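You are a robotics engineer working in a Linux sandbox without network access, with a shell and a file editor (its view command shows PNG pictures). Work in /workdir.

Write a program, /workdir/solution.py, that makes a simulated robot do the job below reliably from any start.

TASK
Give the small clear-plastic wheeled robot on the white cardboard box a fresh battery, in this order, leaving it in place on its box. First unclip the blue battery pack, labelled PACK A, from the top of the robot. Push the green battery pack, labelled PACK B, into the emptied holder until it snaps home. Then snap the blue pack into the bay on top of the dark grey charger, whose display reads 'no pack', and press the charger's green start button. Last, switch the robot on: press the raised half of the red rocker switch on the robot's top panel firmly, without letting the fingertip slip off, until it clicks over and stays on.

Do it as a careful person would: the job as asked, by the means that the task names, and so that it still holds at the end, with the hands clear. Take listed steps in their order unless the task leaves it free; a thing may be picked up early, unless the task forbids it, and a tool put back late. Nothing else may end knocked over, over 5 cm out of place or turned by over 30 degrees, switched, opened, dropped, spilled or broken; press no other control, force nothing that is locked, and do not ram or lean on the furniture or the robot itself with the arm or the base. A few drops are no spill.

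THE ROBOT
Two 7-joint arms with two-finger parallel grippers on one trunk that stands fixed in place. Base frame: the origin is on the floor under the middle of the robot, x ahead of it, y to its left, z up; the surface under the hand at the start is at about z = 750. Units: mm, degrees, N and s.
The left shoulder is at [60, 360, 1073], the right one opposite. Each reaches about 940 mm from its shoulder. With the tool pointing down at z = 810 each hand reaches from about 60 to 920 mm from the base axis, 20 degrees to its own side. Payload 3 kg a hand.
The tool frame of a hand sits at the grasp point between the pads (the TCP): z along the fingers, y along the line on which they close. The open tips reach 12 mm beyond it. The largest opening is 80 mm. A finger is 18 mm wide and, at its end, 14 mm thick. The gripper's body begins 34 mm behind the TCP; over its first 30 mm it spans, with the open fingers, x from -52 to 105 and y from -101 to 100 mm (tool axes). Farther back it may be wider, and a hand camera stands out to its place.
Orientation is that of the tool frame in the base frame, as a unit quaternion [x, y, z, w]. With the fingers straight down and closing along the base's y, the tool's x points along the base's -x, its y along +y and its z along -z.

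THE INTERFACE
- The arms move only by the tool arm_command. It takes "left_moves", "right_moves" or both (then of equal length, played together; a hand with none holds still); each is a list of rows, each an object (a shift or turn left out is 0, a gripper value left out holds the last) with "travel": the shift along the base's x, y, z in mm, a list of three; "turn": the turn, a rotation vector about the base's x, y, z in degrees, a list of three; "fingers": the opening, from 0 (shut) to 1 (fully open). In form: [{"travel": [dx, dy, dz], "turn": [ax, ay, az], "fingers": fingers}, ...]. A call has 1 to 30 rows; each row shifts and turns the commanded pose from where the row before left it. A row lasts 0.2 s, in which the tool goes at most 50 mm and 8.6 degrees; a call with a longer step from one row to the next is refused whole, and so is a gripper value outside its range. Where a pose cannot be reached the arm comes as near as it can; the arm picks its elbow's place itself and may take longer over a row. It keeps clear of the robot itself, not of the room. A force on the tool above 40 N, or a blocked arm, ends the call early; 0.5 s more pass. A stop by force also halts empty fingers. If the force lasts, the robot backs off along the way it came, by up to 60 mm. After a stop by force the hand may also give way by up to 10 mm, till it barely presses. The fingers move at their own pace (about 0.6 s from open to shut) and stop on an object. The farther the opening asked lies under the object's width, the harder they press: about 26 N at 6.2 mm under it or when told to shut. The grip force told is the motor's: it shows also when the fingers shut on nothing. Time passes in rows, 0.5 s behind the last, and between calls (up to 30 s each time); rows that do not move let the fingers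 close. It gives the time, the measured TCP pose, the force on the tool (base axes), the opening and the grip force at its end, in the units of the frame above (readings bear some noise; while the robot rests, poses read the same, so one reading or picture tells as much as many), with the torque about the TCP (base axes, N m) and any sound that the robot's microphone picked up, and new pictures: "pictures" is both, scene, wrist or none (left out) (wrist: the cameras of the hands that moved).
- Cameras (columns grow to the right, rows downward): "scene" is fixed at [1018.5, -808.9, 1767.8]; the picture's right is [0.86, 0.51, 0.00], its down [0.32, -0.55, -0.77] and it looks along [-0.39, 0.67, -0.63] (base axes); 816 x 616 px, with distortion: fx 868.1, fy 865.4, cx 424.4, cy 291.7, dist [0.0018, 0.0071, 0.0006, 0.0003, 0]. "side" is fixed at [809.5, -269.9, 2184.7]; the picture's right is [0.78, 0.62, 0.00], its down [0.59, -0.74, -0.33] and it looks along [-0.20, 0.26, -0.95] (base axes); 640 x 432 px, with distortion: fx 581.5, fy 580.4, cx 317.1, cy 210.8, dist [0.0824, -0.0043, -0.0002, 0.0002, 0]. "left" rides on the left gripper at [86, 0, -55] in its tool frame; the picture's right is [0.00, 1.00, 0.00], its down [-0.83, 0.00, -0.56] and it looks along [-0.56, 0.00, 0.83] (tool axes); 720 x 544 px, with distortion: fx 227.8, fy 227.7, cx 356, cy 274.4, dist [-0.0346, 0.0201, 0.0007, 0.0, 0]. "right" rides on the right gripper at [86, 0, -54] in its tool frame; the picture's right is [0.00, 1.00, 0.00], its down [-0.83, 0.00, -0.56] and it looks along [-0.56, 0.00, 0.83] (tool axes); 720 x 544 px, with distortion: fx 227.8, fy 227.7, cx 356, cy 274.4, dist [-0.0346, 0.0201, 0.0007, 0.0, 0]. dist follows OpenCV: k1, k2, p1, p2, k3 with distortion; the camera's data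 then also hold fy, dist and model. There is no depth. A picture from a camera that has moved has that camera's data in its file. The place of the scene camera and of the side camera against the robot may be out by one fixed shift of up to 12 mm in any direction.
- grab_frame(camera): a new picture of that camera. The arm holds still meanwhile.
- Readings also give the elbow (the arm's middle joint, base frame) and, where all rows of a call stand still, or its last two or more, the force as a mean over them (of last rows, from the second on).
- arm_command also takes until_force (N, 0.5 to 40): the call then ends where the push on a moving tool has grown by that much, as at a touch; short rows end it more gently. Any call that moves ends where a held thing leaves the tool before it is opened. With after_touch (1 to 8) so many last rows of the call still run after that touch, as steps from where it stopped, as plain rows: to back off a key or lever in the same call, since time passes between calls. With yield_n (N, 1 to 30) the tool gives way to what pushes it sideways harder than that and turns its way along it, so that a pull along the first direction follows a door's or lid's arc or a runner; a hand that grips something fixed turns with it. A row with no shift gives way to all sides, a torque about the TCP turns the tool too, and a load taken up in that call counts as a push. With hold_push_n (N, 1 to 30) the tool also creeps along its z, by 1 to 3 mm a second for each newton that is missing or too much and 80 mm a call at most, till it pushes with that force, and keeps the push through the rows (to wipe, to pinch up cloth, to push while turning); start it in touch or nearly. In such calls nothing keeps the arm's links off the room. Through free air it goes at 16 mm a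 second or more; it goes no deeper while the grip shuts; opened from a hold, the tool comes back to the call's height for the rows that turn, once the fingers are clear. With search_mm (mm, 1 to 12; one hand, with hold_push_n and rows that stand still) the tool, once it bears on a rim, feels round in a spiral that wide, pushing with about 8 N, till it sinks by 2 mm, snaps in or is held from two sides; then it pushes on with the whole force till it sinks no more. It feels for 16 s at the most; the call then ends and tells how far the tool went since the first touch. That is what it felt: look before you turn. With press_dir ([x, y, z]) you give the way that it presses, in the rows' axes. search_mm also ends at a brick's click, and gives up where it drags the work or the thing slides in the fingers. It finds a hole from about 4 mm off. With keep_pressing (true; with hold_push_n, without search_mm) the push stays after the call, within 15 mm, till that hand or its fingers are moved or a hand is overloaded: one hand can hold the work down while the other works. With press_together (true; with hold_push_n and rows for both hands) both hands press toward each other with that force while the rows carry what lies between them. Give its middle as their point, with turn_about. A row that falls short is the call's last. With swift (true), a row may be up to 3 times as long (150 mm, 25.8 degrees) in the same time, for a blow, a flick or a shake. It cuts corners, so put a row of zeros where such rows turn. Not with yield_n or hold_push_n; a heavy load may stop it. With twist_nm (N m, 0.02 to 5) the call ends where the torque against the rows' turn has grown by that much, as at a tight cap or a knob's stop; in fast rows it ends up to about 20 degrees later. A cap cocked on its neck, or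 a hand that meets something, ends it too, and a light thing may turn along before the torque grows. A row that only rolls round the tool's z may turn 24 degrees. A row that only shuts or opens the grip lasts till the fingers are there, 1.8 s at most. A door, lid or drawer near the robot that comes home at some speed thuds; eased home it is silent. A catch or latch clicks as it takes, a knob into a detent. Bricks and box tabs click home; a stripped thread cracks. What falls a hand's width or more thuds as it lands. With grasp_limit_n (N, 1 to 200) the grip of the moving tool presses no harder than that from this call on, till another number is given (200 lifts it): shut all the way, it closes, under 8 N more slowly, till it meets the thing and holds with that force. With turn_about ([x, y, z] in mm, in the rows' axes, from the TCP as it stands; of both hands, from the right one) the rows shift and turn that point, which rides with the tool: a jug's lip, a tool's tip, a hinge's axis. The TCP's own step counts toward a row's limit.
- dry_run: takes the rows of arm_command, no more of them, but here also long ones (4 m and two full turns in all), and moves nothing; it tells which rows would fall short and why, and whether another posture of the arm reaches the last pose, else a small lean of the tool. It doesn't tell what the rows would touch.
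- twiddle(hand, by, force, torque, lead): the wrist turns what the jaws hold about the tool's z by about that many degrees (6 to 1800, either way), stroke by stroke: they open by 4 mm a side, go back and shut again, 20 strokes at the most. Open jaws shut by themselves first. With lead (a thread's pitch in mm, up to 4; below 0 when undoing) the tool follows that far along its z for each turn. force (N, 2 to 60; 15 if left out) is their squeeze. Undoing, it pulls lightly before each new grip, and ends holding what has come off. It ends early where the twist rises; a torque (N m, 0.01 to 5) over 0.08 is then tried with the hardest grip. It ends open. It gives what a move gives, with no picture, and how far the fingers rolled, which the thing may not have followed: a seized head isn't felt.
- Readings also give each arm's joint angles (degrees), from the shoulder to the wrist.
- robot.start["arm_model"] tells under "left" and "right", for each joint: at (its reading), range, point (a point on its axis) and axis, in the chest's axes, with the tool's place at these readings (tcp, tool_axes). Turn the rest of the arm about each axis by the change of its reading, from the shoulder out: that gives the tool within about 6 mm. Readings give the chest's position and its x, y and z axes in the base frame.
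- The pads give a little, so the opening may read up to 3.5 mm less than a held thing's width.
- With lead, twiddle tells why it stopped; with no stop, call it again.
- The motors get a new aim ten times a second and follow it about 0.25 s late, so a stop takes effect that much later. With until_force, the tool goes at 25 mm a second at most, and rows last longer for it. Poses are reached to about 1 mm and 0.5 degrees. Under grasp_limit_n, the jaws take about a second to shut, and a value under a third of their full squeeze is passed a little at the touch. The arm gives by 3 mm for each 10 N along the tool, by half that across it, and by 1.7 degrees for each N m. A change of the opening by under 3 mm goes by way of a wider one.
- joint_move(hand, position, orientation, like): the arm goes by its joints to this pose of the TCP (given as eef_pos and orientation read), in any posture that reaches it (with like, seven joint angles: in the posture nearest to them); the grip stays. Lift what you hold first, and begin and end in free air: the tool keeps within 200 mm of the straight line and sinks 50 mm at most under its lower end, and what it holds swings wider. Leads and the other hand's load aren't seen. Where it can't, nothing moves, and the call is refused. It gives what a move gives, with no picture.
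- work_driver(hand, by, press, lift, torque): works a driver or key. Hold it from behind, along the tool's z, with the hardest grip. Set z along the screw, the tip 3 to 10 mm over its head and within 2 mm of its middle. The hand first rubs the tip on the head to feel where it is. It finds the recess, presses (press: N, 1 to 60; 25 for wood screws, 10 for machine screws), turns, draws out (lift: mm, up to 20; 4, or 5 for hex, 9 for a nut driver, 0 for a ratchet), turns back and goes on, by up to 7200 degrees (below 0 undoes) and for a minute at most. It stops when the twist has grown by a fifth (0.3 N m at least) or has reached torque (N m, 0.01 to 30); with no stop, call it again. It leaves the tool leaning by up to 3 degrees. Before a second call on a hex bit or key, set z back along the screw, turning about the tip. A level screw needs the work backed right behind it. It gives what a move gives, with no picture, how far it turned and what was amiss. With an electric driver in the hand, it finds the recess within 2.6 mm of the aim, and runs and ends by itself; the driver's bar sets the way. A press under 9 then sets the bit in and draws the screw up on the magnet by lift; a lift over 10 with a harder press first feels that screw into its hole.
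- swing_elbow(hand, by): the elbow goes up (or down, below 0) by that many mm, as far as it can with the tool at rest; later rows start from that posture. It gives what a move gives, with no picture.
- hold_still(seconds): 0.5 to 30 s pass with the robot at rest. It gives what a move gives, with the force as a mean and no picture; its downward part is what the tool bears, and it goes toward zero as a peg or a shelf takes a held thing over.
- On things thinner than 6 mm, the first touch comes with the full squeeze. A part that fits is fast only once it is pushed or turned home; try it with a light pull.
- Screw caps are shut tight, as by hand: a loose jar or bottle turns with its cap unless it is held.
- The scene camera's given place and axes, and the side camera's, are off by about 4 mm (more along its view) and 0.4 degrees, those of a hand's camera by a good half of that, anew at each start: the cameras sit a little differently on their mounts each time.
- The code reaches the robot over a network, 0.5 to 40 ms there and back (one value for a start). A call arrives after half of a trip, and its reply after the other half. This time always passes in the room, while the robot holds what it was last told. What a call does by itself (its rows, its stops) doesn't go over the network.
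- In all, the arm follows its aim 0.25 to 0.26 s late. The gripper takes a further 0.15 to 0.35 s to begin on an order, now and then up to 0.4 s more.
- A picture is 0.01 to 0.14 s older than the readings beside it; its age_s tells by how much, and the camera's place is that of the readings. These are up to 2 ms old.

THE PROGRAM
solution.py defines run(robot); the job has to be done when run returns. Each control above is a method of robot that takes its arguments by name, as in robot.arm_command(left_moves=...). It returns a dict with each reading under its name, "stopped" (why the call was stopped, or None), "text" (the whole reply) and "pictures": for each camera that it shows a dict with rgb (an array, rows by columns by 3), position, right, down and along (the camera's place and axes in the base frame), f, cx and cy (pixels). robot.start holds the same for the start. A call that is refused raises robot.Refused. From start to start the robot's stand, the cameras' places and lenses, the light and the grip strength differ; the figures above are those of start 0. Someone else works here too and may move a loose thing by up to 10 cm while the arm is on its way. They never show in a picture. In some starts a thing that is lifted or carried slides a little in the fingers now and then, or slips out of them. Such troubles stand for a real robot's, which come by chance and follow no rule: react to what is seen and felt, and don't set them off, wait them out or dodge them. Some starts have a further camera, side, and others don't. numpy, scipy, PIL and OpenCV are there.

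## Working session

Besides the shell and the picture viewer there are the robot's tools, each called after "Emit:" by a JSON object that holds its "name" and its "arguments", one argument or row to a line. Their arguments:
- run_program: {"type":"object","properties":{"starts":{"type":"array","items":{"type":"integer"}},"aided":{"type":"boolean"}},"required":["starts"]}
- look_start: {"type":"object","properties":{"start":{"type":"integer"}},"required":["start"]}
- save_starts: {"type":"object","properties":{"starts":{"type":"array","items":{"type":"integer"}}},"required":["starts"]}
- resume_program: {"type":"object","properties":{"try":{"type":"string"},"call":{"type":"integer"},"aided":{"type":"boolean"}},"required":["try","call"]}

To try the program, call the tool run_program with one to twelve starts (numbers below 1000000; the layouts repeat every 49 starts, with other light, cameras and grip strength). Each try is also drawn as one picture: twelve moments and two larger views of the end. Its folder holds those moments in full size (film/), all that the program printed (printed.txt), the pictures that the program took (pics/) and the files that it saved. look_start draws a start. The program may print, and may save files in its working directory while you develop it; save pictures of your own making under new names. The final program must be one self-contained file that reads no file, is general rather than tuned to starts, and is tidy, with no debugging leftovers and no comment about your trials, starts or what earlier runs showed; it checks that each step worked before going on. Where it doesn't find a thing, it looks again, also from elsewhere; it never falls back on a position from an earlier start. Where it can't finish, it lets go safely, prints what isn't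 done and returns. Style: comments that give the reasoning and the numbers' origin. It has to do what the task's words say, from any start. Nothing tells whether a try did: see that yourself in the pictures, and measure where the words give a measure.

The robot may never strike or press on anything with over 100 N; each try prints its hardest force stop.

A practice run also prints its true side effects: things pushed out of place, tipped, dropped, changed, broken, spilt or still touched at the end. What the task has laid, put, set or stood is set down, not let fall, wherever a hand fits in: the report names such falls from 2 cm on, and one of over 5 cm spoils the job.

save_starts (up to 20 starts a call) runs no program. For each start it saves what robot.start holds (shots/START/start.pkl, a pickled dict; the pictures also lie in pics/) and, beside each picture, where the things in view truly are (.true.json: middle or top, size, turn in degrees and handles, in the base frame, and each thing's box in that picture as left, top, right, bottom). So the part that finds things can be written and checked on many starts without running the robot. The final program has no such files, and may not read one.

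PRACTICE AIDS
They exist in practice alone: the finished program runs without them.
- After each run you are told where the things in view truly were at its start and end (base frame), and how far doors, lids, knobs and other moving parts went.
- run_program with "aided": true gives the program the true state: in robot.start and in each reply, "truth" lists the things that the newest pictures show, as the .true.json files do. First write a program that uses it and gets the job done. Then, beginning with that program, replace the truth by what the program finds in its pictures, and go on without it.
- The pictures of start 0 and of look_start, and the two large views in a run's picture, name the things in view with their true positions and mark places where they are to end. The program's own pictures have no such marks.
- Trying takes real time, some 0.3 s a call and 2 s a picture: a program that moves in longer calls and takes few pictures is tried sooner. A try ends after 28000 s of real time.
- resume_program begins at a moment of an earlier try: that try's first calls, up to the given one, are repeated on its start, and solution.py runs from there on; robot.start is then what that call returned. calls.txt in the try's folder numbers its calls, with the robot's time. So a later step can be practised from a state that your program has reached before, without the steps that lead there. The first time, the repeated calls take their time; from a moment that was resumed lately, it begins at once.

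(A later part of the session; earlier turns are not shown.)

View /tmp/v/a.png

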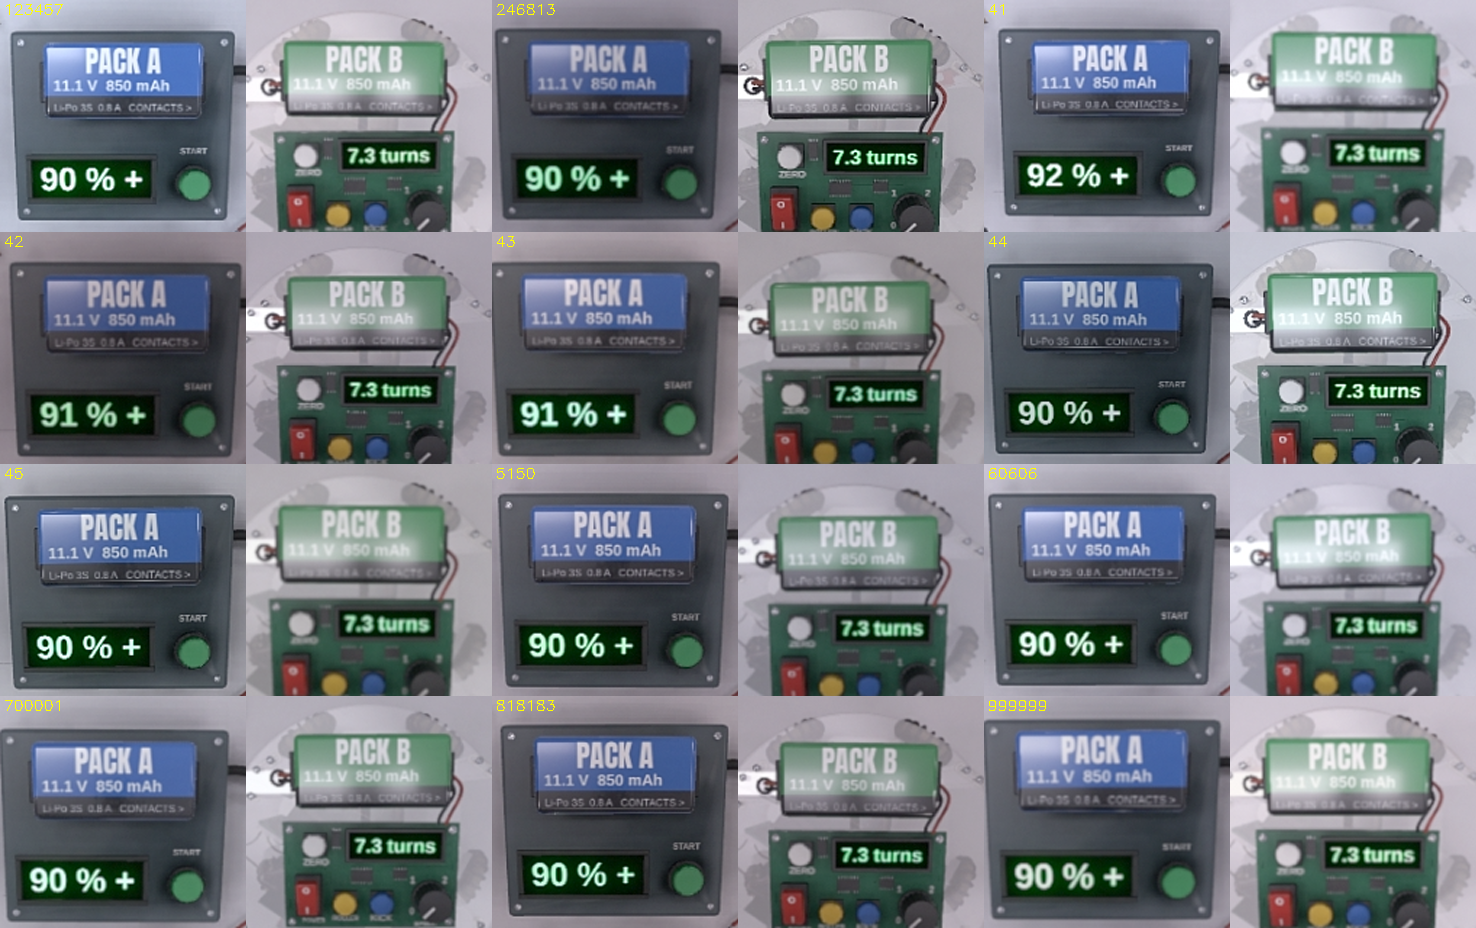

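```bash
cd /workdir && md5sum solution.py dev/final_candidate.py && wc -l solution.py && ls && ls dev && ls tries 2>/dev/null | tail -15
```

```text
557be01d5ec5bea120844b58dc6682e6  solution.py
557be01d5ec5bea120844b58dc6682e6  dev/final_candidate.py
1214 solution.py
dev
pics
runs
shots
solution.py
start0
ba.py
base.py
cal.py
dbg.py
ends.py
final.sh
final_candidate.py
lg.py
mk.sh
mkf.sh
mkx.sh
p0.py
p0_doc.py
p1_geom.py
p2_models.py
p3_vision.py
p4_arm.py
p5_job.py
p9_debug.py
rp.py
seeing.py
sm.sh
sol.py
t1.py
t10.py
t11.py
t12.py
t13.py
t14.py
t15.py
t16.py
t17.py
t18.py
t19.py
t2.py
t20.py
t21.py
t22.py
t23.py
t24.py
t25.py
t26.py
t3.py
t4.py
t5.py
t6.py
t7.py
t8.py
t9.py
vis.py
x1.py
x2.py
x3.py
x4.py
x5.py
x6.py
```

```bash
cd /workdir && sed -n 1,420p solution.py
```

```text
"""Gives the wheeled robot a fresh battery pack, puts the old one on charge and switches the robot on.

Everything is found in the pictures of the hands' cameras: first roughly, by matching a drawing of
each thing against a view of the table from above, then closely, by fitting the drawing's edges.
Every contact is made slowly and ends at a set force. Every step is checked, by the grip's width,
by the catch's snap, by the pack's place or by a display, and is begun again from a fresh look if
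it has not worked. Units are mm, degrees and N.
"""

import contextlib
import itertools
import re

import cv2
import numpy as np
from scipy.spatial.transform import Rotation

X, Y, Z = np.eye(3)
TABLE_Z = 750.0  # "about" in the task; it only seeds the searches, the close looks measure heights


# ------------------------------------------------------------------------------------ geometry

def turn(axis, degrees):
    return Rotation.from_rotvec(np.asarray(axis, float) * degrees, degrees=True).as_matrix()


def turn_between(start, end):
    """The rotation vector (degrees, base axes) that takes one set of axes to the other."""
    return Rotation.from_matrix(end @ start.T).as_rotvec(degrees=True)


def unit(vectors):
    return vectors / (np.linalg.norm(vectors, axis=-1, keepdims=True) + 1e-9)


def corners(*spans):
    return np.array(list(itertools.product(*spans)), float)


class Pose:
    """A frame: its origin and its axes (as columns). Calling it maps points out of the frame."""

    def __init__(self, at=(0, 0, 0), axes=np.eye(3)):
        self.at = np.array(at, float)
        self.axes = np.array(axes, float)

    def __call__(self, points):
        return np.asarray(points, float) @ self.axes.T + self.at

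    def __mul__(self, other):
        return Pose(self(other.at), self.axes @ other.axes)

    def inverse(self):
        return Pose(-self.at @ self.axes, self.axes.T)

    def shifted(self, by):
        return Pose(self.at + by, self.axes)

    @property
    def heading(self):
        """How far the frame's y axis is turned about the vertical, in degrees."""
        return np.degrees(np.arctan2(-self.axes[0, 1], self.axes[1, 1]))

    @property
    def tilt(self):
        """The angle between the frame's z axis and the vertical, in degrees."""
        return np.degrees(np.arccos(np.clip(self.axes[2, 2], -1, 1)))


# ---------------------------------------------------------------------- what the things look like
# Each thing is a rounded box, flat coloured patches, or both. Sizes (mm) are measured in rectified
# close-ups; colours are RGB relative to the white table top. In every frame z is up, the print
# reads along -y, and so the contacts of packs and holders lie toward -y.

def rect(x0, x1, y0, y1, z):
    return np.array([(x0, y0, z), (x1, y0, z), (x1, y1, z), (x0, y1, z)], float)


def disc(x, y, radius, z):
    angles = np.radians(np.arange(0, 360, 30))
    return np.c_[x + radius * np.cos(angles), y + radius * np.sin(angles), np.full(12, z)]


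class Model:
    """body is (middle, half sizes, edge radius, colour); patches are (outline, colour, sharp).

    Patches are listed from the lowest up. Only those with a sharp outline are used to measure.
    """

    def __init__(self, name, patches, body=None):
        self.name, self.patches, self.body = name, patches, body
        rows = []
        for number, (outline, colour, sharp) in enumerate(patches):
            if not sharp:
                continue
            for start, end in zip(outline, np.roll(outline, -1, axis=0)):
                along = unit(end - start)
                out = np.cross(along, Z)
                for point in self.spread(start, end):
                    covered = self.paint_at(point - out)[0] != number
                    beside, other = self.paint_at(point + 1.5 * out)
                    contrast = np.subtract(other, colour)
                    # The rim of a body is taken from its silhouette instead.
                    on_rim = body is not None and beside == -2
                    if not covered and not on_rim and np.linalg.norm(contrast) > 0.15:
                        rows.append((point, along, out, contrast))
        self.patch_edges = rows

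    @staticmethod
    def spread(start, end):
        """Points about 3 mm apart along an edge, clear of its corners."""
        count = max(1, round(np.linalg.norm(end - start) / 3))
        return start + np.outer((np.arange(count) + 0.5) / count, end - start)

    def paint_at(self, point):
        """The layer (patch number, -1 body, -2 surroundings) and colour seen from above."""
        for number, (outline, colour, _) in reversed(list(enumerate(self.patches))):
            if cv2.pointPolygonTest(np.float32(outline[:, :2]), tuple(point[:2]), False) >= 0:
                return number, colour
        if self.body and np.all(np.abs(point - self.body[0])[:2] <= self.body[1][:2]):
            return -1, self.body[3]
        return -2, WHITE

    def rim_step(self, point):
        """A vivid rim is told by its hue, which fades against white and black alike."""
        colour = self.paint_at(0.9 * point)[1] if point[2] > self.body[0][2] else self.body[3]
        hue = np.subtract(colour, np.mean(colour))
        return -hue if np.linalg.norm(hue) > 0.2 else np.subtract(WHITE, colour)

    def box(self, margin=0.0):
        middle, half = self.body[:2]
        return middle + corners(*[(-size - margin, size + margin) for size in half])

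    def edges(self, eye):
        """Points, directions, outward directions and colour steps of the edges seen from eye."""
        rows = list(self.patch_edges) if eye[2] > 0.25 * np.linalg.norm(eye) else []
        if self.body:
            middle, half, radius, colour = self.body
            core = np.subtract(half, radius)
            for axis, (i, j) in enumerate([(1, 2), (0, 2), (0, 1)]):
                along = np.eye(3)[axis]
                for side_i, side_j in corners((-1, 1), (-1, 1)):
                    offset = np.zeros(3)
                    offset[[i, j]] = side_i * core[i], side_j * core[j]
                    # The silhouette grazes the rounding at right angles to the line of sight.
                    sight = unit((eye - middle - offset) * (1 - along))
                    for out in np.cross(along, sight), np.cross(sight, along):
                        if out[i] * side_i > 0 and out[j] * side_j > 0:
                            line = middle + offset + radius * out
                            for point in self.spread(line - core[axis] * along, line + core[axis] * along):
                                rows.append((point, along, out, self.rim_step(point)))
        return [np.array(column) for column in zip(*rows)]

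    def template(self, rest, pixel):
        """The view from above in the attitude rest: picture, its middle's (x, y), its height."""
        shapes = [(self.box() @ rest.T, self.body[3])] if self.body else []
        if rest[2, 2] > 0.9:
            shapes += [(outline @ rest.T, colour) for outline, colour, _ in self.patches]
        points = np.vstack([shape for shape, _ in shapes])
        middle = (points.min(0) + points.max(0))[:2] / 2
        size = np.ceil((np.ptp(points, axis=0)[:2] + 12) / pixel).astype(int)
        fine = 6  # painted six times finer, so that edges fall between pixels
        canvas = np.ones((size[1] * fine, size[0] * fine, 3), np.float32)
        for shape, colour in shapes:
            outline = ((shape[:, :2] - middle) / pixel + size / 2) * fine
            cv2.fillConvexPoly(canvas, cv2.convexHull(np.int32(outline)), tuple(map(float, colour)))
        height = shapes[0][0][:, 2].max()
        return cv2.resize(canvas, tuple(size), interpolation=cv2.INTER_AREA), middle, height


WHITE = (1.0, 1.0, 1.0)
BLACK = (0.24, 0.24, 0.24)
GOLD = (1.0, 0.85, 0.45)
PACK_GREEN = (0.27, 0.66, 0.36)
PACK_BLUE = (0.20, 0.42, 0.85)
PACK_HALF = np.array([17.0, 36.0, 13.0])


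def pack_model(name, colour):
    """Blur eats into a dark thing on a bright ground, so the body is drawn 0.2 mm under its size."""
    lettering, top = np.add(colour, WHITE) / 2, PACK_HALF[2]
    label = [(rect(-16.5, -6.9, -35.5, 35.5, top), BLACK, True),
             (rect(3.2, 14.2, -16.2, 16.4, top), lettering * 1.1, True),
             (rect(-5.2, 0.0, -21.0, 32.0, top), lettering * 0.9, False)]
    return Model(name, label, (np.zeros(3), PACK_HALF - 0.2, 3.0, colour))


# The frames of the robot and of the charger have their origin on the plate of the holder, in its
# middle. The robot is known by its panel alone, which looks the same whatever is in the holder.
SEAT = Pose(PACK_HALF[2] * Z)
ROBOT_SCREEN = rect(-46.0, -31.5, -38.0, 12.0, 5.0)
# Where the rocker is pressed: 3 mm off its middle line, so that the shut fingers (28 mm wide)
# keep clear of the roller button beside it.
ROCKER_RAISED_HALF = np.array([-72.5, 37.0, 10.5])
PANEL = [(rect(-86.0, -26.0, -47.9, 47.9, 0.0), (0.13, 0.34, 0.23), True),
         (ROBOT_SCREEN, (0.03, 0.06, 0.03), False),
         (disc(-67.0, -32.0, 9.5, 10.0), BLACK, False),                     # speed dial
         (disc(-38.0, 30.0, 5.9, 7.0), WHITE, True),                        # zero button
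         (disc(-70.0, 14.0, 5.9, 7.0), (0.90, 0.72, 0.20), True),           # roller button
         (disc(-70.0, -6.0, 5.9, 7.0), (0.20, 0.40, 0.80), True),           # kick button
         (rect(-75.4, -56.2, 28.5, 39.5, 8.3), (0.75, 0.20, 0.20), True)]   # rocker

CONTACTS = [(rect(5.0, 11.0, -29.0, -23.0, 0.0), GOLD, True), (rect(-11.0, -5.0, -29.0, -23.0, 0.0), GOLD, True)]
TAB_HEIGHT = 11.0
HOLDER_PLATE = [(rect(-17.9, 17.9, -39.9, 39.9, 0.0), BLACK, True), *CONTACTS,
                (rect(-11.0, 11.0, 37.5, 40.0, TAB_HEIGHT), BLACK, False),  # the end tabs
                (rect(-11.0, 11.0, -40.0, -37.5, TAB_HEIGHT), BLACK, False)]

CHARGER_SCREEN = rect(-65.0, -43.0, -18.0, 48.0, -2.0)
START_BUTTON = np.array([-53.0, -39.0, 4.0])
CHARGER_BODY = (np.array([-23.6, 0.0, -20.0]), np.array([52.5, 60.0, 17.0]), 3.0, (0.26, 0.32, 0.36))
CHARGER_TOP = [(CHARGER_SCREEN, (0.15, 0.40, 0.20), False),
               (disc(*START_BUTTON[:2], 8.0, START_BUTTON[2]), (0.26, 0.68, 0.38), True),
               (rect(-17.9, 17.9, -41.2, 41.2, -1.0), BLACK, False),        # bay
               *CONTACTS]

PACK_A = pack_model("pack A", PACK_BLUE)
PACK_B = pack_model("pack B", PACK_GREEN)
ROBOT = Model("the robot", PANEL)
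CHARGER = Model("the charger", CHARGER_TOP, CHARGER_BODY)
CLOSE_UP = {ROBOT: Model("the empty holder", HOLDER_PLATE), CHARGER: CHARGER}
HEIGHT = {ROBOT: 167.0, CHARGER: 37.0}  # of the holder's plate above the table
MIDDLE = {ROBOT: (-43.0, 0.0, 0.0), CHARGER: (-24.0, 0.0, 0.0)}  # of the top, from the holder


class Fingertips:
    """The outline of the two black pads, fully open, in the tool frame."""

    @staticmethod
    def edges(_eye):
        lines = [((9, 40.0, 9.25), (9, 47.5, 9.25), Z), ((9, 49.25, 7.5), (9, 49.3, -4), Y),
                 ((7, 48.1, -6.1), (-7, 48.1, -6.1), Y), ((-9, 41.5, -5.35), (-9, 47.0, -5.35), -Z)]
        rows = []
        for line, side in itertools.product(lines, (-1, 1)):
            start, end, out = np.array(line) * [1, side, 1]
            rows += [(point, unit(end - start), out, np.full(3, 0.4)) for point in np.linspace(start, end, 6)]
        return [np.array(column) for column in zip(*rows)]


# -------------------------------------------------------------------------------------- vision

class View:
    """A picture with its camera, its colours divided by those of the table."""

    def __init__(self, picture):
        self.place = np.array(picture["position"], float)
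        self.axes = np.array([picture["right"], picture["down"], picture["along"]], float)
        self.focus = np.array([picture["f"], picture.get("fy", picture["f"])])
        self.centre = np.array([picture["cx"], picture["cy"]])
        self.distortion = np.array(picture.get("dist", np.zeros(5)), float)
        rgb = cv2.GaussianBlur(picture["rgb"].astype(np.float32), (0, 0), 0.6)
        # The table fills most of every picture and is the brighter part of it.
        pixels = rgb[::4, ::4].reshape(-1, 3)
        brightness = pixels.sum(1)
        low, high = np.percentile(brightness, [55, 90])
        self.rgb = rgb / np.median(pixels[(brightness >= low) & (brightness <= high)], axis=0)
        self.clear = np.ones(rgb.shape[:2], np.float32)

    def project(self, points):
        local = (np.asarray(points, float) - self.place) @ self.axes.T
        # Clipped well outside the picture, where the lens formula no longer holds.
        x, y = np.moveaxis(np.clip(local[..., :2] / np.maximum(local[..., 2:], 1e-3), -3, 3), -1, 0)
        k1, k2, p1, p2, k3 = self.distortion
        r2 = x * x + y * y
        gain = np.maximum(1 + r2 * (k1 + r2 * (k2 + r2 * k3)), 0.5)
        bent = [x * gain + 2 * p1 * x * y + p2 * (r2 + 2 * x * x),
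                y * gain + 2 * p2 * x * y + p1 * (r2 + 2 * y * y)]
        return self.centre + self.focus * np.stack(bent, -1)

    def hide(self, points):
        """Ignore what lies behind the convex body with these corners."""
        cv2.fillConvexPoly(self.clear, cv2.convexHull(np.int32(self.project(points))), 0.0)

    def sample(self, pixels):
        """The colours at a grid of pixels, and whether each is in the picture and not hidden."""
        pixels = pixels.astype(np.float32)
        return (cv2.remap(self.rgb, pixels, None, cv2.INTER_LINEAR),
                cv2.remap(self.clear, pixels, None, cv2.INTER_LINEAR) > 0.99)

    def rectify(self, pose, half_x, half_y, pixel):
        """The x-y plane of pose as seen from straight above: columns along x, rows along y."""
        xs, ys = (pixel * np.arange(-round(half / pixel), round(half / pixel) + 1) for half in (half_x, half_y))
        grid = np.stack(np.broadcast_arrays(xs, ys[:, None], 0.0), -1)
        return self.sample(self.project(pose(grid)))


def features(rgb):
    """Brightness and two hues. The hues count double: most of the clutter is grey or black."""
    return cv2.transform(np.minimum(rgb, 1.2), np.array([[1 / 3, 1 / 3, 1 / 3], [-2, 2, 0], [-1, -1, 2]]))


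def match(view, model, around, span, pixel, rest=np.eye(3)):
    """Where the model's origin, at the height of around and within span of it, fits the view.

    Returns (correlation, pose) of the best few places, best first.
    """
    template, middle, height = model.template(rest, pixel)
    template = cv2.GaussianBlur(features(template), (0, 0), 0.7)
    plane = Pose(around + height * Z)
    half = span + np.hypot(*middle) + pixel * max(template.shape[:2]) / 2
    rgb, seen = view.rectify(plane, half, half, pixel)
    rgb[~seen] = WHITE
    flat = features(rgb)
    side = len(flat)
    centre = (side - 1) / 2
    # A correlation ignores contrast, so on the bare table it would follow noise and shadows;
    # a faint chequer pattern, which no template resembles, gives that a floor.
    chequer = 0.1 * (np.indices((side, side)).sum(0) % 2)[..., None].astype(np.float32)
    found = []
    for heading in range(0, 360, 10):
        spin = cv2.getRotationMatrix2D((centre, centre), float(heading), 1)
        turned = cv2.warpAffine(flat, spin, (side, side), borderValue=(1, 0, 0))
        scores = cv2.matchTemplate(turned + chequer, template, cv2.TM_CCOEFF_NORMED)
        for _ in range(3):
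            _, score, _, corner = cv2.minMaxLoc(scores)
            cv2.circle(scores, corner, int(30 / pixel), -1, -1)
            offset = (corner + (np.array(template.shape[1::-1]) - 1) / 2 - centre) * pixel - middle
            axes = turn(Z, heading)
            if np.hypot(*offset) <= span:
                found.append((score, Pose(around + axes @ [*offset, 0], axes @ rest)))
    return strongest(found)


def strongest(found, count=4, apart=30):
    """The best of these (score, pose) pairs that are at different places."""
    kept = []
    for score, pose in sorted(found, key=lambda pair: -pair[0]):
        if len(kept) < count and all(np.linalg.norm((pose.at - other.at)[:2]) > apart for _, other in kept):
            kept.append((score, pose))
    return kept


def find_edges(view, model, pose, reach):
    """Search across each edge of the model, up to reach pixels, for its step in colour.

    Returns the edge points (model frame), the pixels found, the edges' normals in the picture,
    and each step's size as a share of the expected one. Hidden points are left out.
    """
    points, along, out, contrast = model.edges(pose.inverse()(view.place))
    pixels = view.project(pose(points))
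    tangent = unit(view.project(pose(points + along)) - pixels)
    normal = tangent[:, ::-1] * [1, -1]
    normal *= np.sign(np.sum(normal * (view.project(pose(points + out)) - pixels), 1))[:, None]
    steps = np.arange(-reach - 1.5, reach + 1.6, 0.25)
    across = pixels[:, None] + steps[:, None] * normal[:, None]
    samples = [view.sample(across + side * tangent[:, None]) for side in (-1.2, 0, 1.2)]
    profile = np.einsum("nsc,nc->ns", np.mean([rgb for rgb, _ in samples], 0), contrast)
    rise = (profile[:, 10:] - profile[:, :-10]) / np.sum(contrast ** 2, 1)[:, None]
    steps = steps[5:-5]
    # The nearer of two like steps wins; a parabola through the peak gives the fraction.
    peak = 1 + np.argmax((rise * np.exp(-0.35 * (steps / reach) ** 2))[:, 1:-1], 1)
    before, top, after = (rise[np.arange(len(peak)), peak + k] for k in (-1, 0, 1))
    fraction = np.clip(0.5 * (before - after) / np.minimum(before - 2 * top + after, -1e-9), -1, 1)
    found = pixels + (steps[peak] + 0.25 * fraction)[:, None] * normal
    seen = samples[1][1][:, np.abs(np.arange(profile.shape[1]) - profile.shape[1] // 2) <= 8].all(1)
    return points[seen], found[seen], normal[seen], top[seen]


def plainness(view, pose):
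    """The share of a pack's image that shows no print where a plain face should be.

    A pack is nearly square in section, so its outline alone does not tell which face is up.
    """
    eye = pose.inverse()(view.place)
    areas = np.maximum(np.abs(eye) / PACK_HALF - 1, 1e-6)  # of the three faces in view, in proportion
    marked = np.zeros(3)
    for axis in range(2 if eye[2] > 0 else 3):
        spans = [np.linspace(4 - half, half - 4, 9) for half in PACK_HALF]
        spans[axis] = [np.sign(eye[axis]) * PACK_HALF[axis]]
        rgb, seen = view.sample(view.project(pose(corners(*spans)))[None])
        if seen.any():
            brightness = rgb[seen].mean(-1)
            marked[axis] = np.mean(np.abs(brightness - np.median(brightness)) > 0.1)
    return 1 - marked @ areas / areas.sum()


# The ways in which a fit may move a thing: three shifts, then three turns (base axes).
ANY_WAY = np.eye(6)
UPRIGHT = ANY_WAY[[0, 1, 2, 5]]
FLAT = ANY_WAY[[0, 1, 5]]  # for a known height: a small or far thing's size in a picture tells it poorly

# The share of its edges that a thing must show. Glare, or a ground of its own colour, takes up to
# a quarter of them; a look-alike has about half of them.
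SURE = 0.7


def fit(view, model, pose, ways=UPRIGHT, reaches=(8, 6, 4, 3, 2, 2)):
    """Move the model until its edges lie on those in the view (Gauss-Newton, robust weights).

    Returns (quality, pose); quality is the share of visible edge points met within a pixel.
    """
    def moved(amounts):
        change = amounts @ ways
        return Pose(pose.at + change[:3], turn(change[3:], 1) @ pose.axes)

    def misses(amounts):
        return np.sum((view.project(moved(amounts)(points)) - found) * normal, 1)

    still = np.zeros(len(ways))
    for reach in reaches:
        points, found, normal, step = find_edges(view, model, pose, reach)
        distinct = step > 0.12
        if distinct.sum() < 20:
            return 0.0, pose
        miss = misses(still)
        slopes = np.stack([(misses(0.01 * way) - miss) / 0.01 for way in np.eye(len(ways))], 1)
        amounts = still
        for _ in range(8):
            weights = distinct / (1 + ((miss + slopes @ amounts) / (0.3 * reach)) ** 2) ** 2
            normal_matrix = slopes.T @ (weights[:, None] * slopes) + 0.02 * np.eye(len(ways))
            amounts = -np.linalg.solve(normal_matrix, slopes.T @ (weights * miss))
        miss = misses(amounts)
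        pose = moved(amounts)
    quality = np.mean(distinct & (np.abs(miss) < 1))
    return quality * (plainness(view, pose) if model in (PACK_A, PACK_B) else 1.0), pose


def best_fit(view, model, poses, ways=UPRIGHT):
    return max((fit(view, model, pose, ways) for pose in poses), key=lambda pair: pair[0], default=(0.0, None))
```

```bash
cd /workdir && sed -n 420,830p solution.py
```

```text
    return max((fit(view, model, pose, ways) for pose in poses), key=lambda pair: pair[0], default=(0.0, None))


def flips(pose):
    """The four ways in which a pack can lie in one outline."""
    return [pose * Pose(axes=turn(axis, 180)) for axis in (0 * X, X, Y, Z)]


def face_label(view, pose):
    """The flip of this pose that puts the label where it shows."""
    def evidence(trial):
        eye = trial.inverse()(view.place)
        if unit(eye - PACK_HALF * Z)[2] < 0.15:
            return 0.12  # a label that shows has some 0.4 of contrast, a plain face none
        lines = corners((-12.0, 9.0), np.linspace(-14, 14, 9), PACK_HALF[2:]).reshape(2, -1, 3)
        stripe, lettering = view.sample(view.project(trial(lines)))[0].mean((1, 2))
        return lettering - stripe

    return max(flips(pose), key=evidence)


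def half_height(axes):
    """How far a pack in this attitude reaches above and below its middle."""
    return np.abs(axes[2]) @ PACK_HALF


def find_pack(view, pack, supports, pixel, guesses, wanted):
    """A pack's best (quality, pose) on these supports, each a point on a surface and a span round it.

    Label up is tried first. Only a pack that has fallen lies on another face, or aslant. Standing
    on end comes last, as that small outline can also fit a part of a pack that is lying.
    """
    def candidates(rest):
        return [pose for point, span in supports
                for _, pose in match(view, pack, point + half_height(rest) * Z, span, pixel, rest)[:2] if wanted(pose)]

    def fallen(*rests):
        return [face_label(view, pose) for rest in rests for pose in candidates(rest)]

    def best():
        return max(found, key=lambda pair: pair[0])

    upright = [pose * Pose(axes=turn(Z, heading)) for pose in candidates(np.eye(3)) for heading in (0, 180)]
    found = [best_fit(view, pack, upright + guesses, FLAT)]
    if best()[0] < 0.76:
        lying = fallen(turn(Y, 90), turn(Y, 180))
        found.append(best_fit(view, pack, lying, FLAT))
        if best()[0] < 0.85 and pixel < 2:
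            found.append(best_fit(view, pack, upright + guesses + lying, ANY_WAY))
    if best()[0] < SURE:
        found.append(best_fit(view, pack, fallen(turn(X, 90)), FLAT))
    return best()


# ---------------------------------------------------------------------------------------- arms

class Trouble(Exception):
    """Something has not gone as it should; the step is begun again from a fresh look."""


class Knock(Trouble):
    """The arm has met something in what was taken for free air."""


class Shortfall(Trouble):
    """The arm is stretched, or a joint is at its stop."""


# The fingers lean outward. That is what lets the left arm reach the robot at the far side of the
# table, and it turns the hand's camera (34 degrees off the fingers) almost straight down.
LEAN = 26.0


def hand_axes(lean=LEAN):
    """Fingers down, closing along y, the camera on the +x side."""
    return turn(Y, -lean) @ turn(X, 180)


class Arm:
    """One arm with its hand and camera. Both arms share the newest reading, in the dict state."""

    def __init__(self, robot, side, state):
        self.robot, self.side, self.state = robot, side, state
        self.pack = None   # what the hand holds,
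        self.grip = None   # its pose in the tool frame,
        self.width = None  # its width between the fingers,
        self.grip_seen = False  # and whether the last look has confirmed that pose
        self.mount = None  # the camera's place from the TCP, in the camera's axes
        self.mount_quality = 0.0
        self.cramped = False  # whether it has fallen short of a pose
        model = robot.start["arm_model"][side]
        self.shoulder = np.add(model["point"][0], state["chest position"])
        self.home = Pose((450, 1.15 * self.shoulder[1], TABLE_Z + 370), hand_axes())  # out of the other's way
        self.wrist_middle = np.mean(model["range"][6])
        self.wrist_sense = -np.sign(np.dot(model["axis"][6], model["tool_axes"][2]))
        *joints, wrist = model["at"]  # as at the start, but for the half turn that puts the camera outward
        self.home_posture = [*joints, wrist + np.copysign(180, self.wrist_middle - wrist)]

    def read(self, name):
        return np.array(self.state[f"{self.side}_{name}"], float)

    @property
    def pose(self):
        return Pose(self.read("eef_pos"), Rotation.from_quat(self.read("orientation")).as_matrix())

    def command(self, rows, **options):
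        """Plays the rows and returns why they were stopped, or None."""
        for first in range(0, len(rows), 30):
            try:
                reply = self.robot.arm_command(**{f"{self.side}_moves": rows[first:first + 30]}, **options)
            except self.robot.Refused as refusal:
                # The arm may have moved all the same, so the readings are taken afresh.
                reply = dict(self.robot.hold_still(seconds=0.5), stopped=str(refusal))
            self.state.update(reply)
            for line in reply["text"].splitlines():
                if line.startswith("heard"):
                    self.state["sounds"] += re.findall(r"[a-z]+", line)[1:]
            if reply["stopped"]:
                return reply["stopped"]
        return None

    def line(self, target, step=50.0, spin=25.0):
        """Poses on the straight way to target, turning the way that spares the last joint."""
        start = self.pose
        swing = np.diff([np.degrees(np.arctan2(*(pose.at - self.shoulder)[1::-1])) for pose in (start, target)])[0]
        wrist = self.read("joint angles")[6]
        neutral = swing + self.wrist_sense * (self.wrist_middle - wrist)
        yaw = neutral + (target.heading - start.heading - neutral + 180) % 360 - 180
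        rest = turn_between(turn(Z, yaw) @ start.axes, target.axes)
        count = int(max(np.linalg.norm(target.at - start.at) / step, (abs(yaw) + np.linalg.norm(rest)) / spin)) + 1
        return [Pose(start.at + share * (target.at - start.at), turn(rest, share) @ turn(Z, share * yaw) @ start.axes)
                for share in np.linspace(0, 1, count + 1)]

    @staticmethod
    def rows(poses, step=np.inf, spin=np.inf):
        rows = []
        for start, end in zip(poses, poses[1:]):
            shift, rotation = end.at - start.at, turn_between(start.axes, end.axes)
            count = int(max(np.linalg.norm(shift) / step, np.linalg.norm(rotation) / spin)) + 1
            rows += [{"travel": list(shift / count), "turn": list(rotation / count)}] * count
        return rows

    def reaches(self, target):
        rows = self.rows(self.line(target, step=150.0, spin=60.0))
        text = self.robot.dry_run(**{f"{self.side}_moves": rows})["text"]
        if "other arm" in text:  # which will make way; a hand that points down is 90 mm short of the full 940
            return np.linalg.norm(target.at - self.shoulder) < 850
        return "fall short" not in text

    def follow(self, poses, step=40.0):
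        """Moves through free air. The rows count from the measured pose, which takes out the sag."""
        stopped = self.command(self.rows(poses, step, spin=8.0))
        self.check_hold()
        if stopped:
            raise Knock(stopped)
        self.check_arrival(poses[-1], 12)

    def check_arrival(self, target, within):
        if np.linalg.norm(self.pose.at - target.at) > within:
            self.cramped = True
            raise Shortfall(f"the {self.side} hand has fallen short")

    def swing_home(self):
        """Goes home by the joints, which unlike rows can change the arm's posture."""
        orientation = Rotation.from_matrix(self.home.axes).as_quat()
        with contextlib.suppress(self.robot.Refused):
            self.state.update(self.robot.joint_move(hand=self.side, position=list(self.home.at),
                                                    orientation=list(orientation), like=self.home_posture))

    def settle(self, target):
        """Goes to a near pose, correcting until it is met within 0.4 mm and half a degree."""
        for _ in range(4):
            self.follow([self.pose, target], step=15.0)
            pose = self.pose
            if np.linalg.norm(pose.at - target.at) < 0.4 and np.linalg.norm(turn_between(pose.axes, target.axes)) < 0.5:
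                return
        self.check_arrival(target, 2)

    def feel(self, shift, force, step=2.0):
        """Moves slowly until the push has grown by force; tells whether it has."""
        end = self.pose.shifted(shift)
        stopped = self.command(self.rows([self.pose, end], step), until_force=force)
        if not stopped and np.linalg.norm(self.pose.at - end.at) > 2:
            # A stop takes the load off by itself; without one the arm stays sprung against the work.
            self.command(self.rows([end, self.pose], 10.0))
        self.check_hold()
        return bool(stopped)

    def rise(self, by, step=15.0):
        self.follow([self.pose, self.pose.shifted(by * Z)], step)

    def open(self):
        self.pack = None
        self.command([{"fingers": 1.0}])

    def shut(self):
        self.command([{"fingers": 0.0}])

    def holds(self):
        """The pads give by up to 3.5 mm, and the reading bears some noise."""
        return self.pack is not None and abs(self.read("grip_width") - self.width) < 5

    def check_hold(self):
        if self.pack and not self.holds():
            raise Trouble(f"{self.pack.name} is not between the fingers")

    def calibrate(self, picture):
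        """The camera sits some mm off its given place. The open fingertips in its picture tell where."""
        view, tool = View(picture), self.pose
        quality, seen = max((fit(view, Fingertips, tool.shifted(guess @ view.axes), ANY_WAY[:3], (6, 4, 2, 2))
                             for guess in corners((-4, 0, 4), (-2, 2), (-4, 4))), key=lambda pair: pair[0])
        if self.mount is None or quality > self.mount_quality:
            self.mount_quality = quality
            self.mount = view.axes @ (view.place - (seen.at if quality > 0.7 else tool.at))

    def look(self):
        """A picture from the hand at rest, with the hand itself hidden."""
        stopped = self.command([{}], pictures="wrist")
        self.check_hold()
        if stopped:
            raise Trouble(stopped)
        picture, tool, half = self.state["pictures"][self.side], self.pose, self.read("grip_width") / 2
        if self.mount is None or (self.mount_quality < 0.95 and half > 39.5):
            self.calibrate(picture)
        view = View(picture)
        view.place = tool.at + self.mount @ view.axes
        for side in (-1, 1):
            view.hide(tool(corners((-10, 10), (side * (half - 0.5), side * (half + 15)), (-7, 10))))  # pad
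            view.hide(tool(corners((-11, 11), (side * (half + 7), side * (half + 35)), (-45, -6))))   # finger
        view.clear[int(view.project(tool([25, 0, -34]))[1]):] = 0                                     # body
        return view


# ------------------------------------------------------------------------------------- the job

# The tool's pose in a pack's frame. A pack is taken by its ends, 3 mm over its top: with the pack
# home, the fingertips are then 3 mm clear of the holder's end tabs.
GRIP = Pose((-4.0, 0.0, 16.0), hand_axes())
# Other leans, to get at a pack or to roll it over. Beyond 42 and -22 the hand's body or its
# camera would come within 10 mm of the table.
LEANS = (LEAN, 0.0, 42.0, -22.0)
# Turns of the hand against a pack's long sides, to get at it beside the robot. At 45 degrees the
# pack spans 66 of the 80 mm between the fingers, which turn it into line as they shut.
SKEWS = (0.0, 25.0, -25.0, 45.0, -45.0)
HOVER = 60.0  # over the work: above the clutter on the table, with the whole thing in the picture
# Tool poses in a station's frame. A held pack hides what lies under it and behind it.
BEFORE_SEAT = (SEAT * GRIP).shifted((-90, 0, 70))  # the whole top shows beyond the pack
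NEAR_SEAT = (SEAT * GRIP).shifted((-33, 0, 38))    # the holder shows, and none of the green panel
OVER_CONTROLS = Pose((-60, 0, 85), hand_axes())    # the camera looks straight down on the display
# Points on the open fingers, the hand's flat body, its camera and the wrist, in the tool frame.
# The extents are the task's; the body's thickness and the camera's width are from the side view.
FINGERS = np.vstack([corners((-9, 9), (-54, -40, 40, 54), (12, -6)), corners((-11, 11), (-70, 70), (-30,))])
HAND = np.vstack([FINGERS, corners((-25, 25), (-100, -60, 60, 100), (-34, -100)),
                  corners((-52, 105), (-20, 20), (-34, -90)), corners((-50, 50), (-50, 0, 50), (-160,))])
CAMERA_EDGE = (105, 0, -34)
TALL_CLUTTER = 160.0  # a little over the socket box that the charger is plugged into
ROBOT_RADIUS, PLATE_RADIUS = 100.0, 80.0  # with its wheels, and without
ATTEMPTS = 6  # of a look, a grasp or a step; a pack that has fallen can need four grasps to be right again


def gap(pose, other):
    """The distance in mm and the angle in degrees between two poses."""
    return np.linalg.norm(pose.at - other.at), np.linalg.norm(turn_between(pose.axes, other.axes))


def close_to(pose, other, distance, angle):
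    return np.all(np.less(gap(pose, other), (distance, angle)))


def convincing(quality, pose, expected):
    """A thing that is where it was expected may show less: a pack in a holder is partly black on black."""
    return quality > 0 and quality > SURE * (0.8 if close_to(pose, expected, 6, 6) else 1.0)


def landing(grip):
    """How well a pack in this grip can be laid down, as (rank, tipping angle), and the hand's lean for that.

    Let go, a pack tips onto the face that is under its middle. Label up ranks first, then a long side up.
    """
    def outcome(lean):
        up = (hand_axes(lean) @ grip.axes)[2]
        axis = np.argmax(np.abs(up) / PACK_HALF)
        tipping = np.degrees(np.arccos(min(abs(up[axis]), 1)))
        return (1, 3, 0 if up[2] > 0 else 2)[axis], round(tipping / 10) * 10

    lean = min(np.arange(min(LEANS), max(LEANS) + 1, 4), key=lambda lean: (outcome(lean), abs(lean - LEAN)))
    return outcome(lean), lean


class Job:
    def __init__(self, robot):
        self.robot = robot
        self.state = dict(robot.start, sounds=[])
        self.left, self.right = self.arms = [Arm(robot, side, self.state) for side in ("left", "right")]
        self.places = {}           # where each thing was last seen
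        self.overviews = []        # the views of the latest survey
        self.blocked = []          # places on the table that have proved not to be free
        self.failed_grasps = []    # tool poses that the hand could not get to
        self.idle_lettering = 0.0  # its height on the charger's display while it is not charging

    def other(self, arm):
        return self.right if arm is self.left else self.left

    def arm_for(self, station):
        return min(self.arms, key=lambda arm: np.linalg.norm(self.places[station].at - arm.shoulder))

    def middle(self, station):
        return self.places[station](MIDDLE[station])

    @property
    def table(self):
        return self.places[ROBOT].at[2] - HEIGHT[ROBOT] if ROBOT in self.places else TABLE_Z

    # ------------------------------------------------------------------------ getting about

    def from_robot(self, points):
        return np.linalg.norm((points - self.middle(ROBOT))[..., :2], axis=-1) if ROBOT in self.places else 0.0

    def aloft(self, pose):
        """The pose, raised if need be: over the clutter, and over the robot where the hand (130 mm) is near it."""
        floors = self.table + np.array([HEIGHT[ROBOT], 0]) + 2 * PACK_HALF[2] + HOVER
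        floor = np.interp(self.from_robot(pose.at) - ROBOT_RADIUS, (130, 190), floors)
        # The camera stands far out, and hangs low where the hand leans back.
        return pose.shifted(max(floor - pose.at[2], self.table + TALL_CLUTTER - pose(CAMERA_EDGE)[2], 0) * Z)

    def over(self, pose):
        return self.aloft(pose.shifted(HOVER * Z))

    def travel(self, arm, target):
        """Up, across and down, never lower than is safe; what lies lower is reached by feel."""
        if not close_to(arm.pose, self.aloft(target), 8, 5):
            arm.follow([arm.pose, *map(self.aloft, arm.line(target, step=35.0, spin=8.0))])

    def park(self, arm):
        if not close_to(arm.pose, arm.home, 20, 10):
            self.travel(arm, arm.home)

    def go(self, arm, target):
        self.park(self.other(arm))
        self.travel(arm, target)

    # ------------------------------------------------------------------------ finding things

    def look(self, arm):
        """A view from the hand. A held pack, which may have slid, is measured anew and then hidden."""
        view = arm.look()
        if arm.pack:
            guess = arm.pose * arm.grip
            quality, pose = fit(view, arm.pack, guess, ANY_WAY, reaches=(4, 3, 2, 2))
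            if quality < 0.85:
                # Between the pads it can only slide along them and swing about their line. If it
                # has fallen, its label may have been out of sight until now.
                slides = [guess * Pose((x, 0, z), turn(Y, pitch))
                          for x, z, pitch in corners((-5, 0, 5), (-9, -4, 0), (-20, 0, 20))]
                slid = best_fit(view, arm.pack, slides + flips(guess), ANY_WAY)
                if slid[0] > quality + 0.08:  # of so many starting points, one may fit about as well by chance
                    quality, pose = slid
            arm.grip_seen = quality > 0.65
            if arm.grip_seen:
                arm.grip = arm.pose.inverse() * pose
            view.hide((arm.pose * arm.grip)(arm.pack.box(2.0)))
        return view

    def measure(self, view, model, around, span, guesses=(), doubted=()):
        """The thing's best (quality, pose) within span of the place around, leaving out the doubted places."""
        def wanted(pose):
            return all(np.linalg.norm((pose.at - place)[:2]) > 30 for place in doubted)

        pixel = 1.5 if span < 200 else 3.0
        foot = np.array([*around[:2], self.table])
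        if model in MIDDLE:
            poses = [pose for _, pose in match(view, model, foot + HEIGHT[model] * Z, span, pixel) if wanted(pose)]
            return best_fit(view, model, poses + list(guesses), UPRIGHT if span < 200 else FLAT)
        tops = [self.middle(station) for station in MIDDLE if station in self.places]
        supports = [(foot, span)] + [(top, 90) for top in tops if np.linalg.norm((top - foot)[:2]) < span + 90]
        return find_pack(view, model, supports, pixel, list(guesses), wanted)

    def survey_views(self):
        """Views from one place after another across the arms' reach, each with the place that it looks at.

        From 420 mm up, a hand's camera takes in most of the table; far out the arm can't hold it so high.
        """
        lookouts = [(self.left, 600, 200, 420), (self.right, 560, -200, 420), (self.left, 740, 330, 340),
                    (self.left, 420, 0, 420), (self.right, 660, -50, 340)]
        for number, (arm, x, y, height) in enumerate(lookouts):
            self.go(arm, Pose((x, y, TABLE_Z + height), hand_axes()))
            view = self.look(arm)
            self.overviews[number:] = [view]
            yield view, np.array([x + 60, y - 50])
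        self.park(self.right)
        yield View(self.robot.grab_frame(camera="scene")["pictures"]["scene"]), np.array([700, 100])

    def survey(self, models, doubted=()):
        """Looks over the table until all these things are found."""
        missing = {model: (0.0, None) for model in models}  # each with its likeliest (quality, pose) so far
        for view, around in self.survey_views():
            for model in list(missing):
                quality, pose = self.measure(view, model, around, 520, doubted=doubted)
                if quality > SURE:
                    self.places[model] = pose
                    del missing[model]
                elif quality > missing[model][0]:
                    missing[model] = quality, pose
            if not missing:
                return
        for model, (quality, pose) in missing.items():
            # A pack is small from up here, so a fair likeness will do: the close look decides.
            if model in MIDDLE or quality < 0.8 * SURE:
                raise Trouble(f"{model.name} is not to be seen")
            self.places[model] = pose
```

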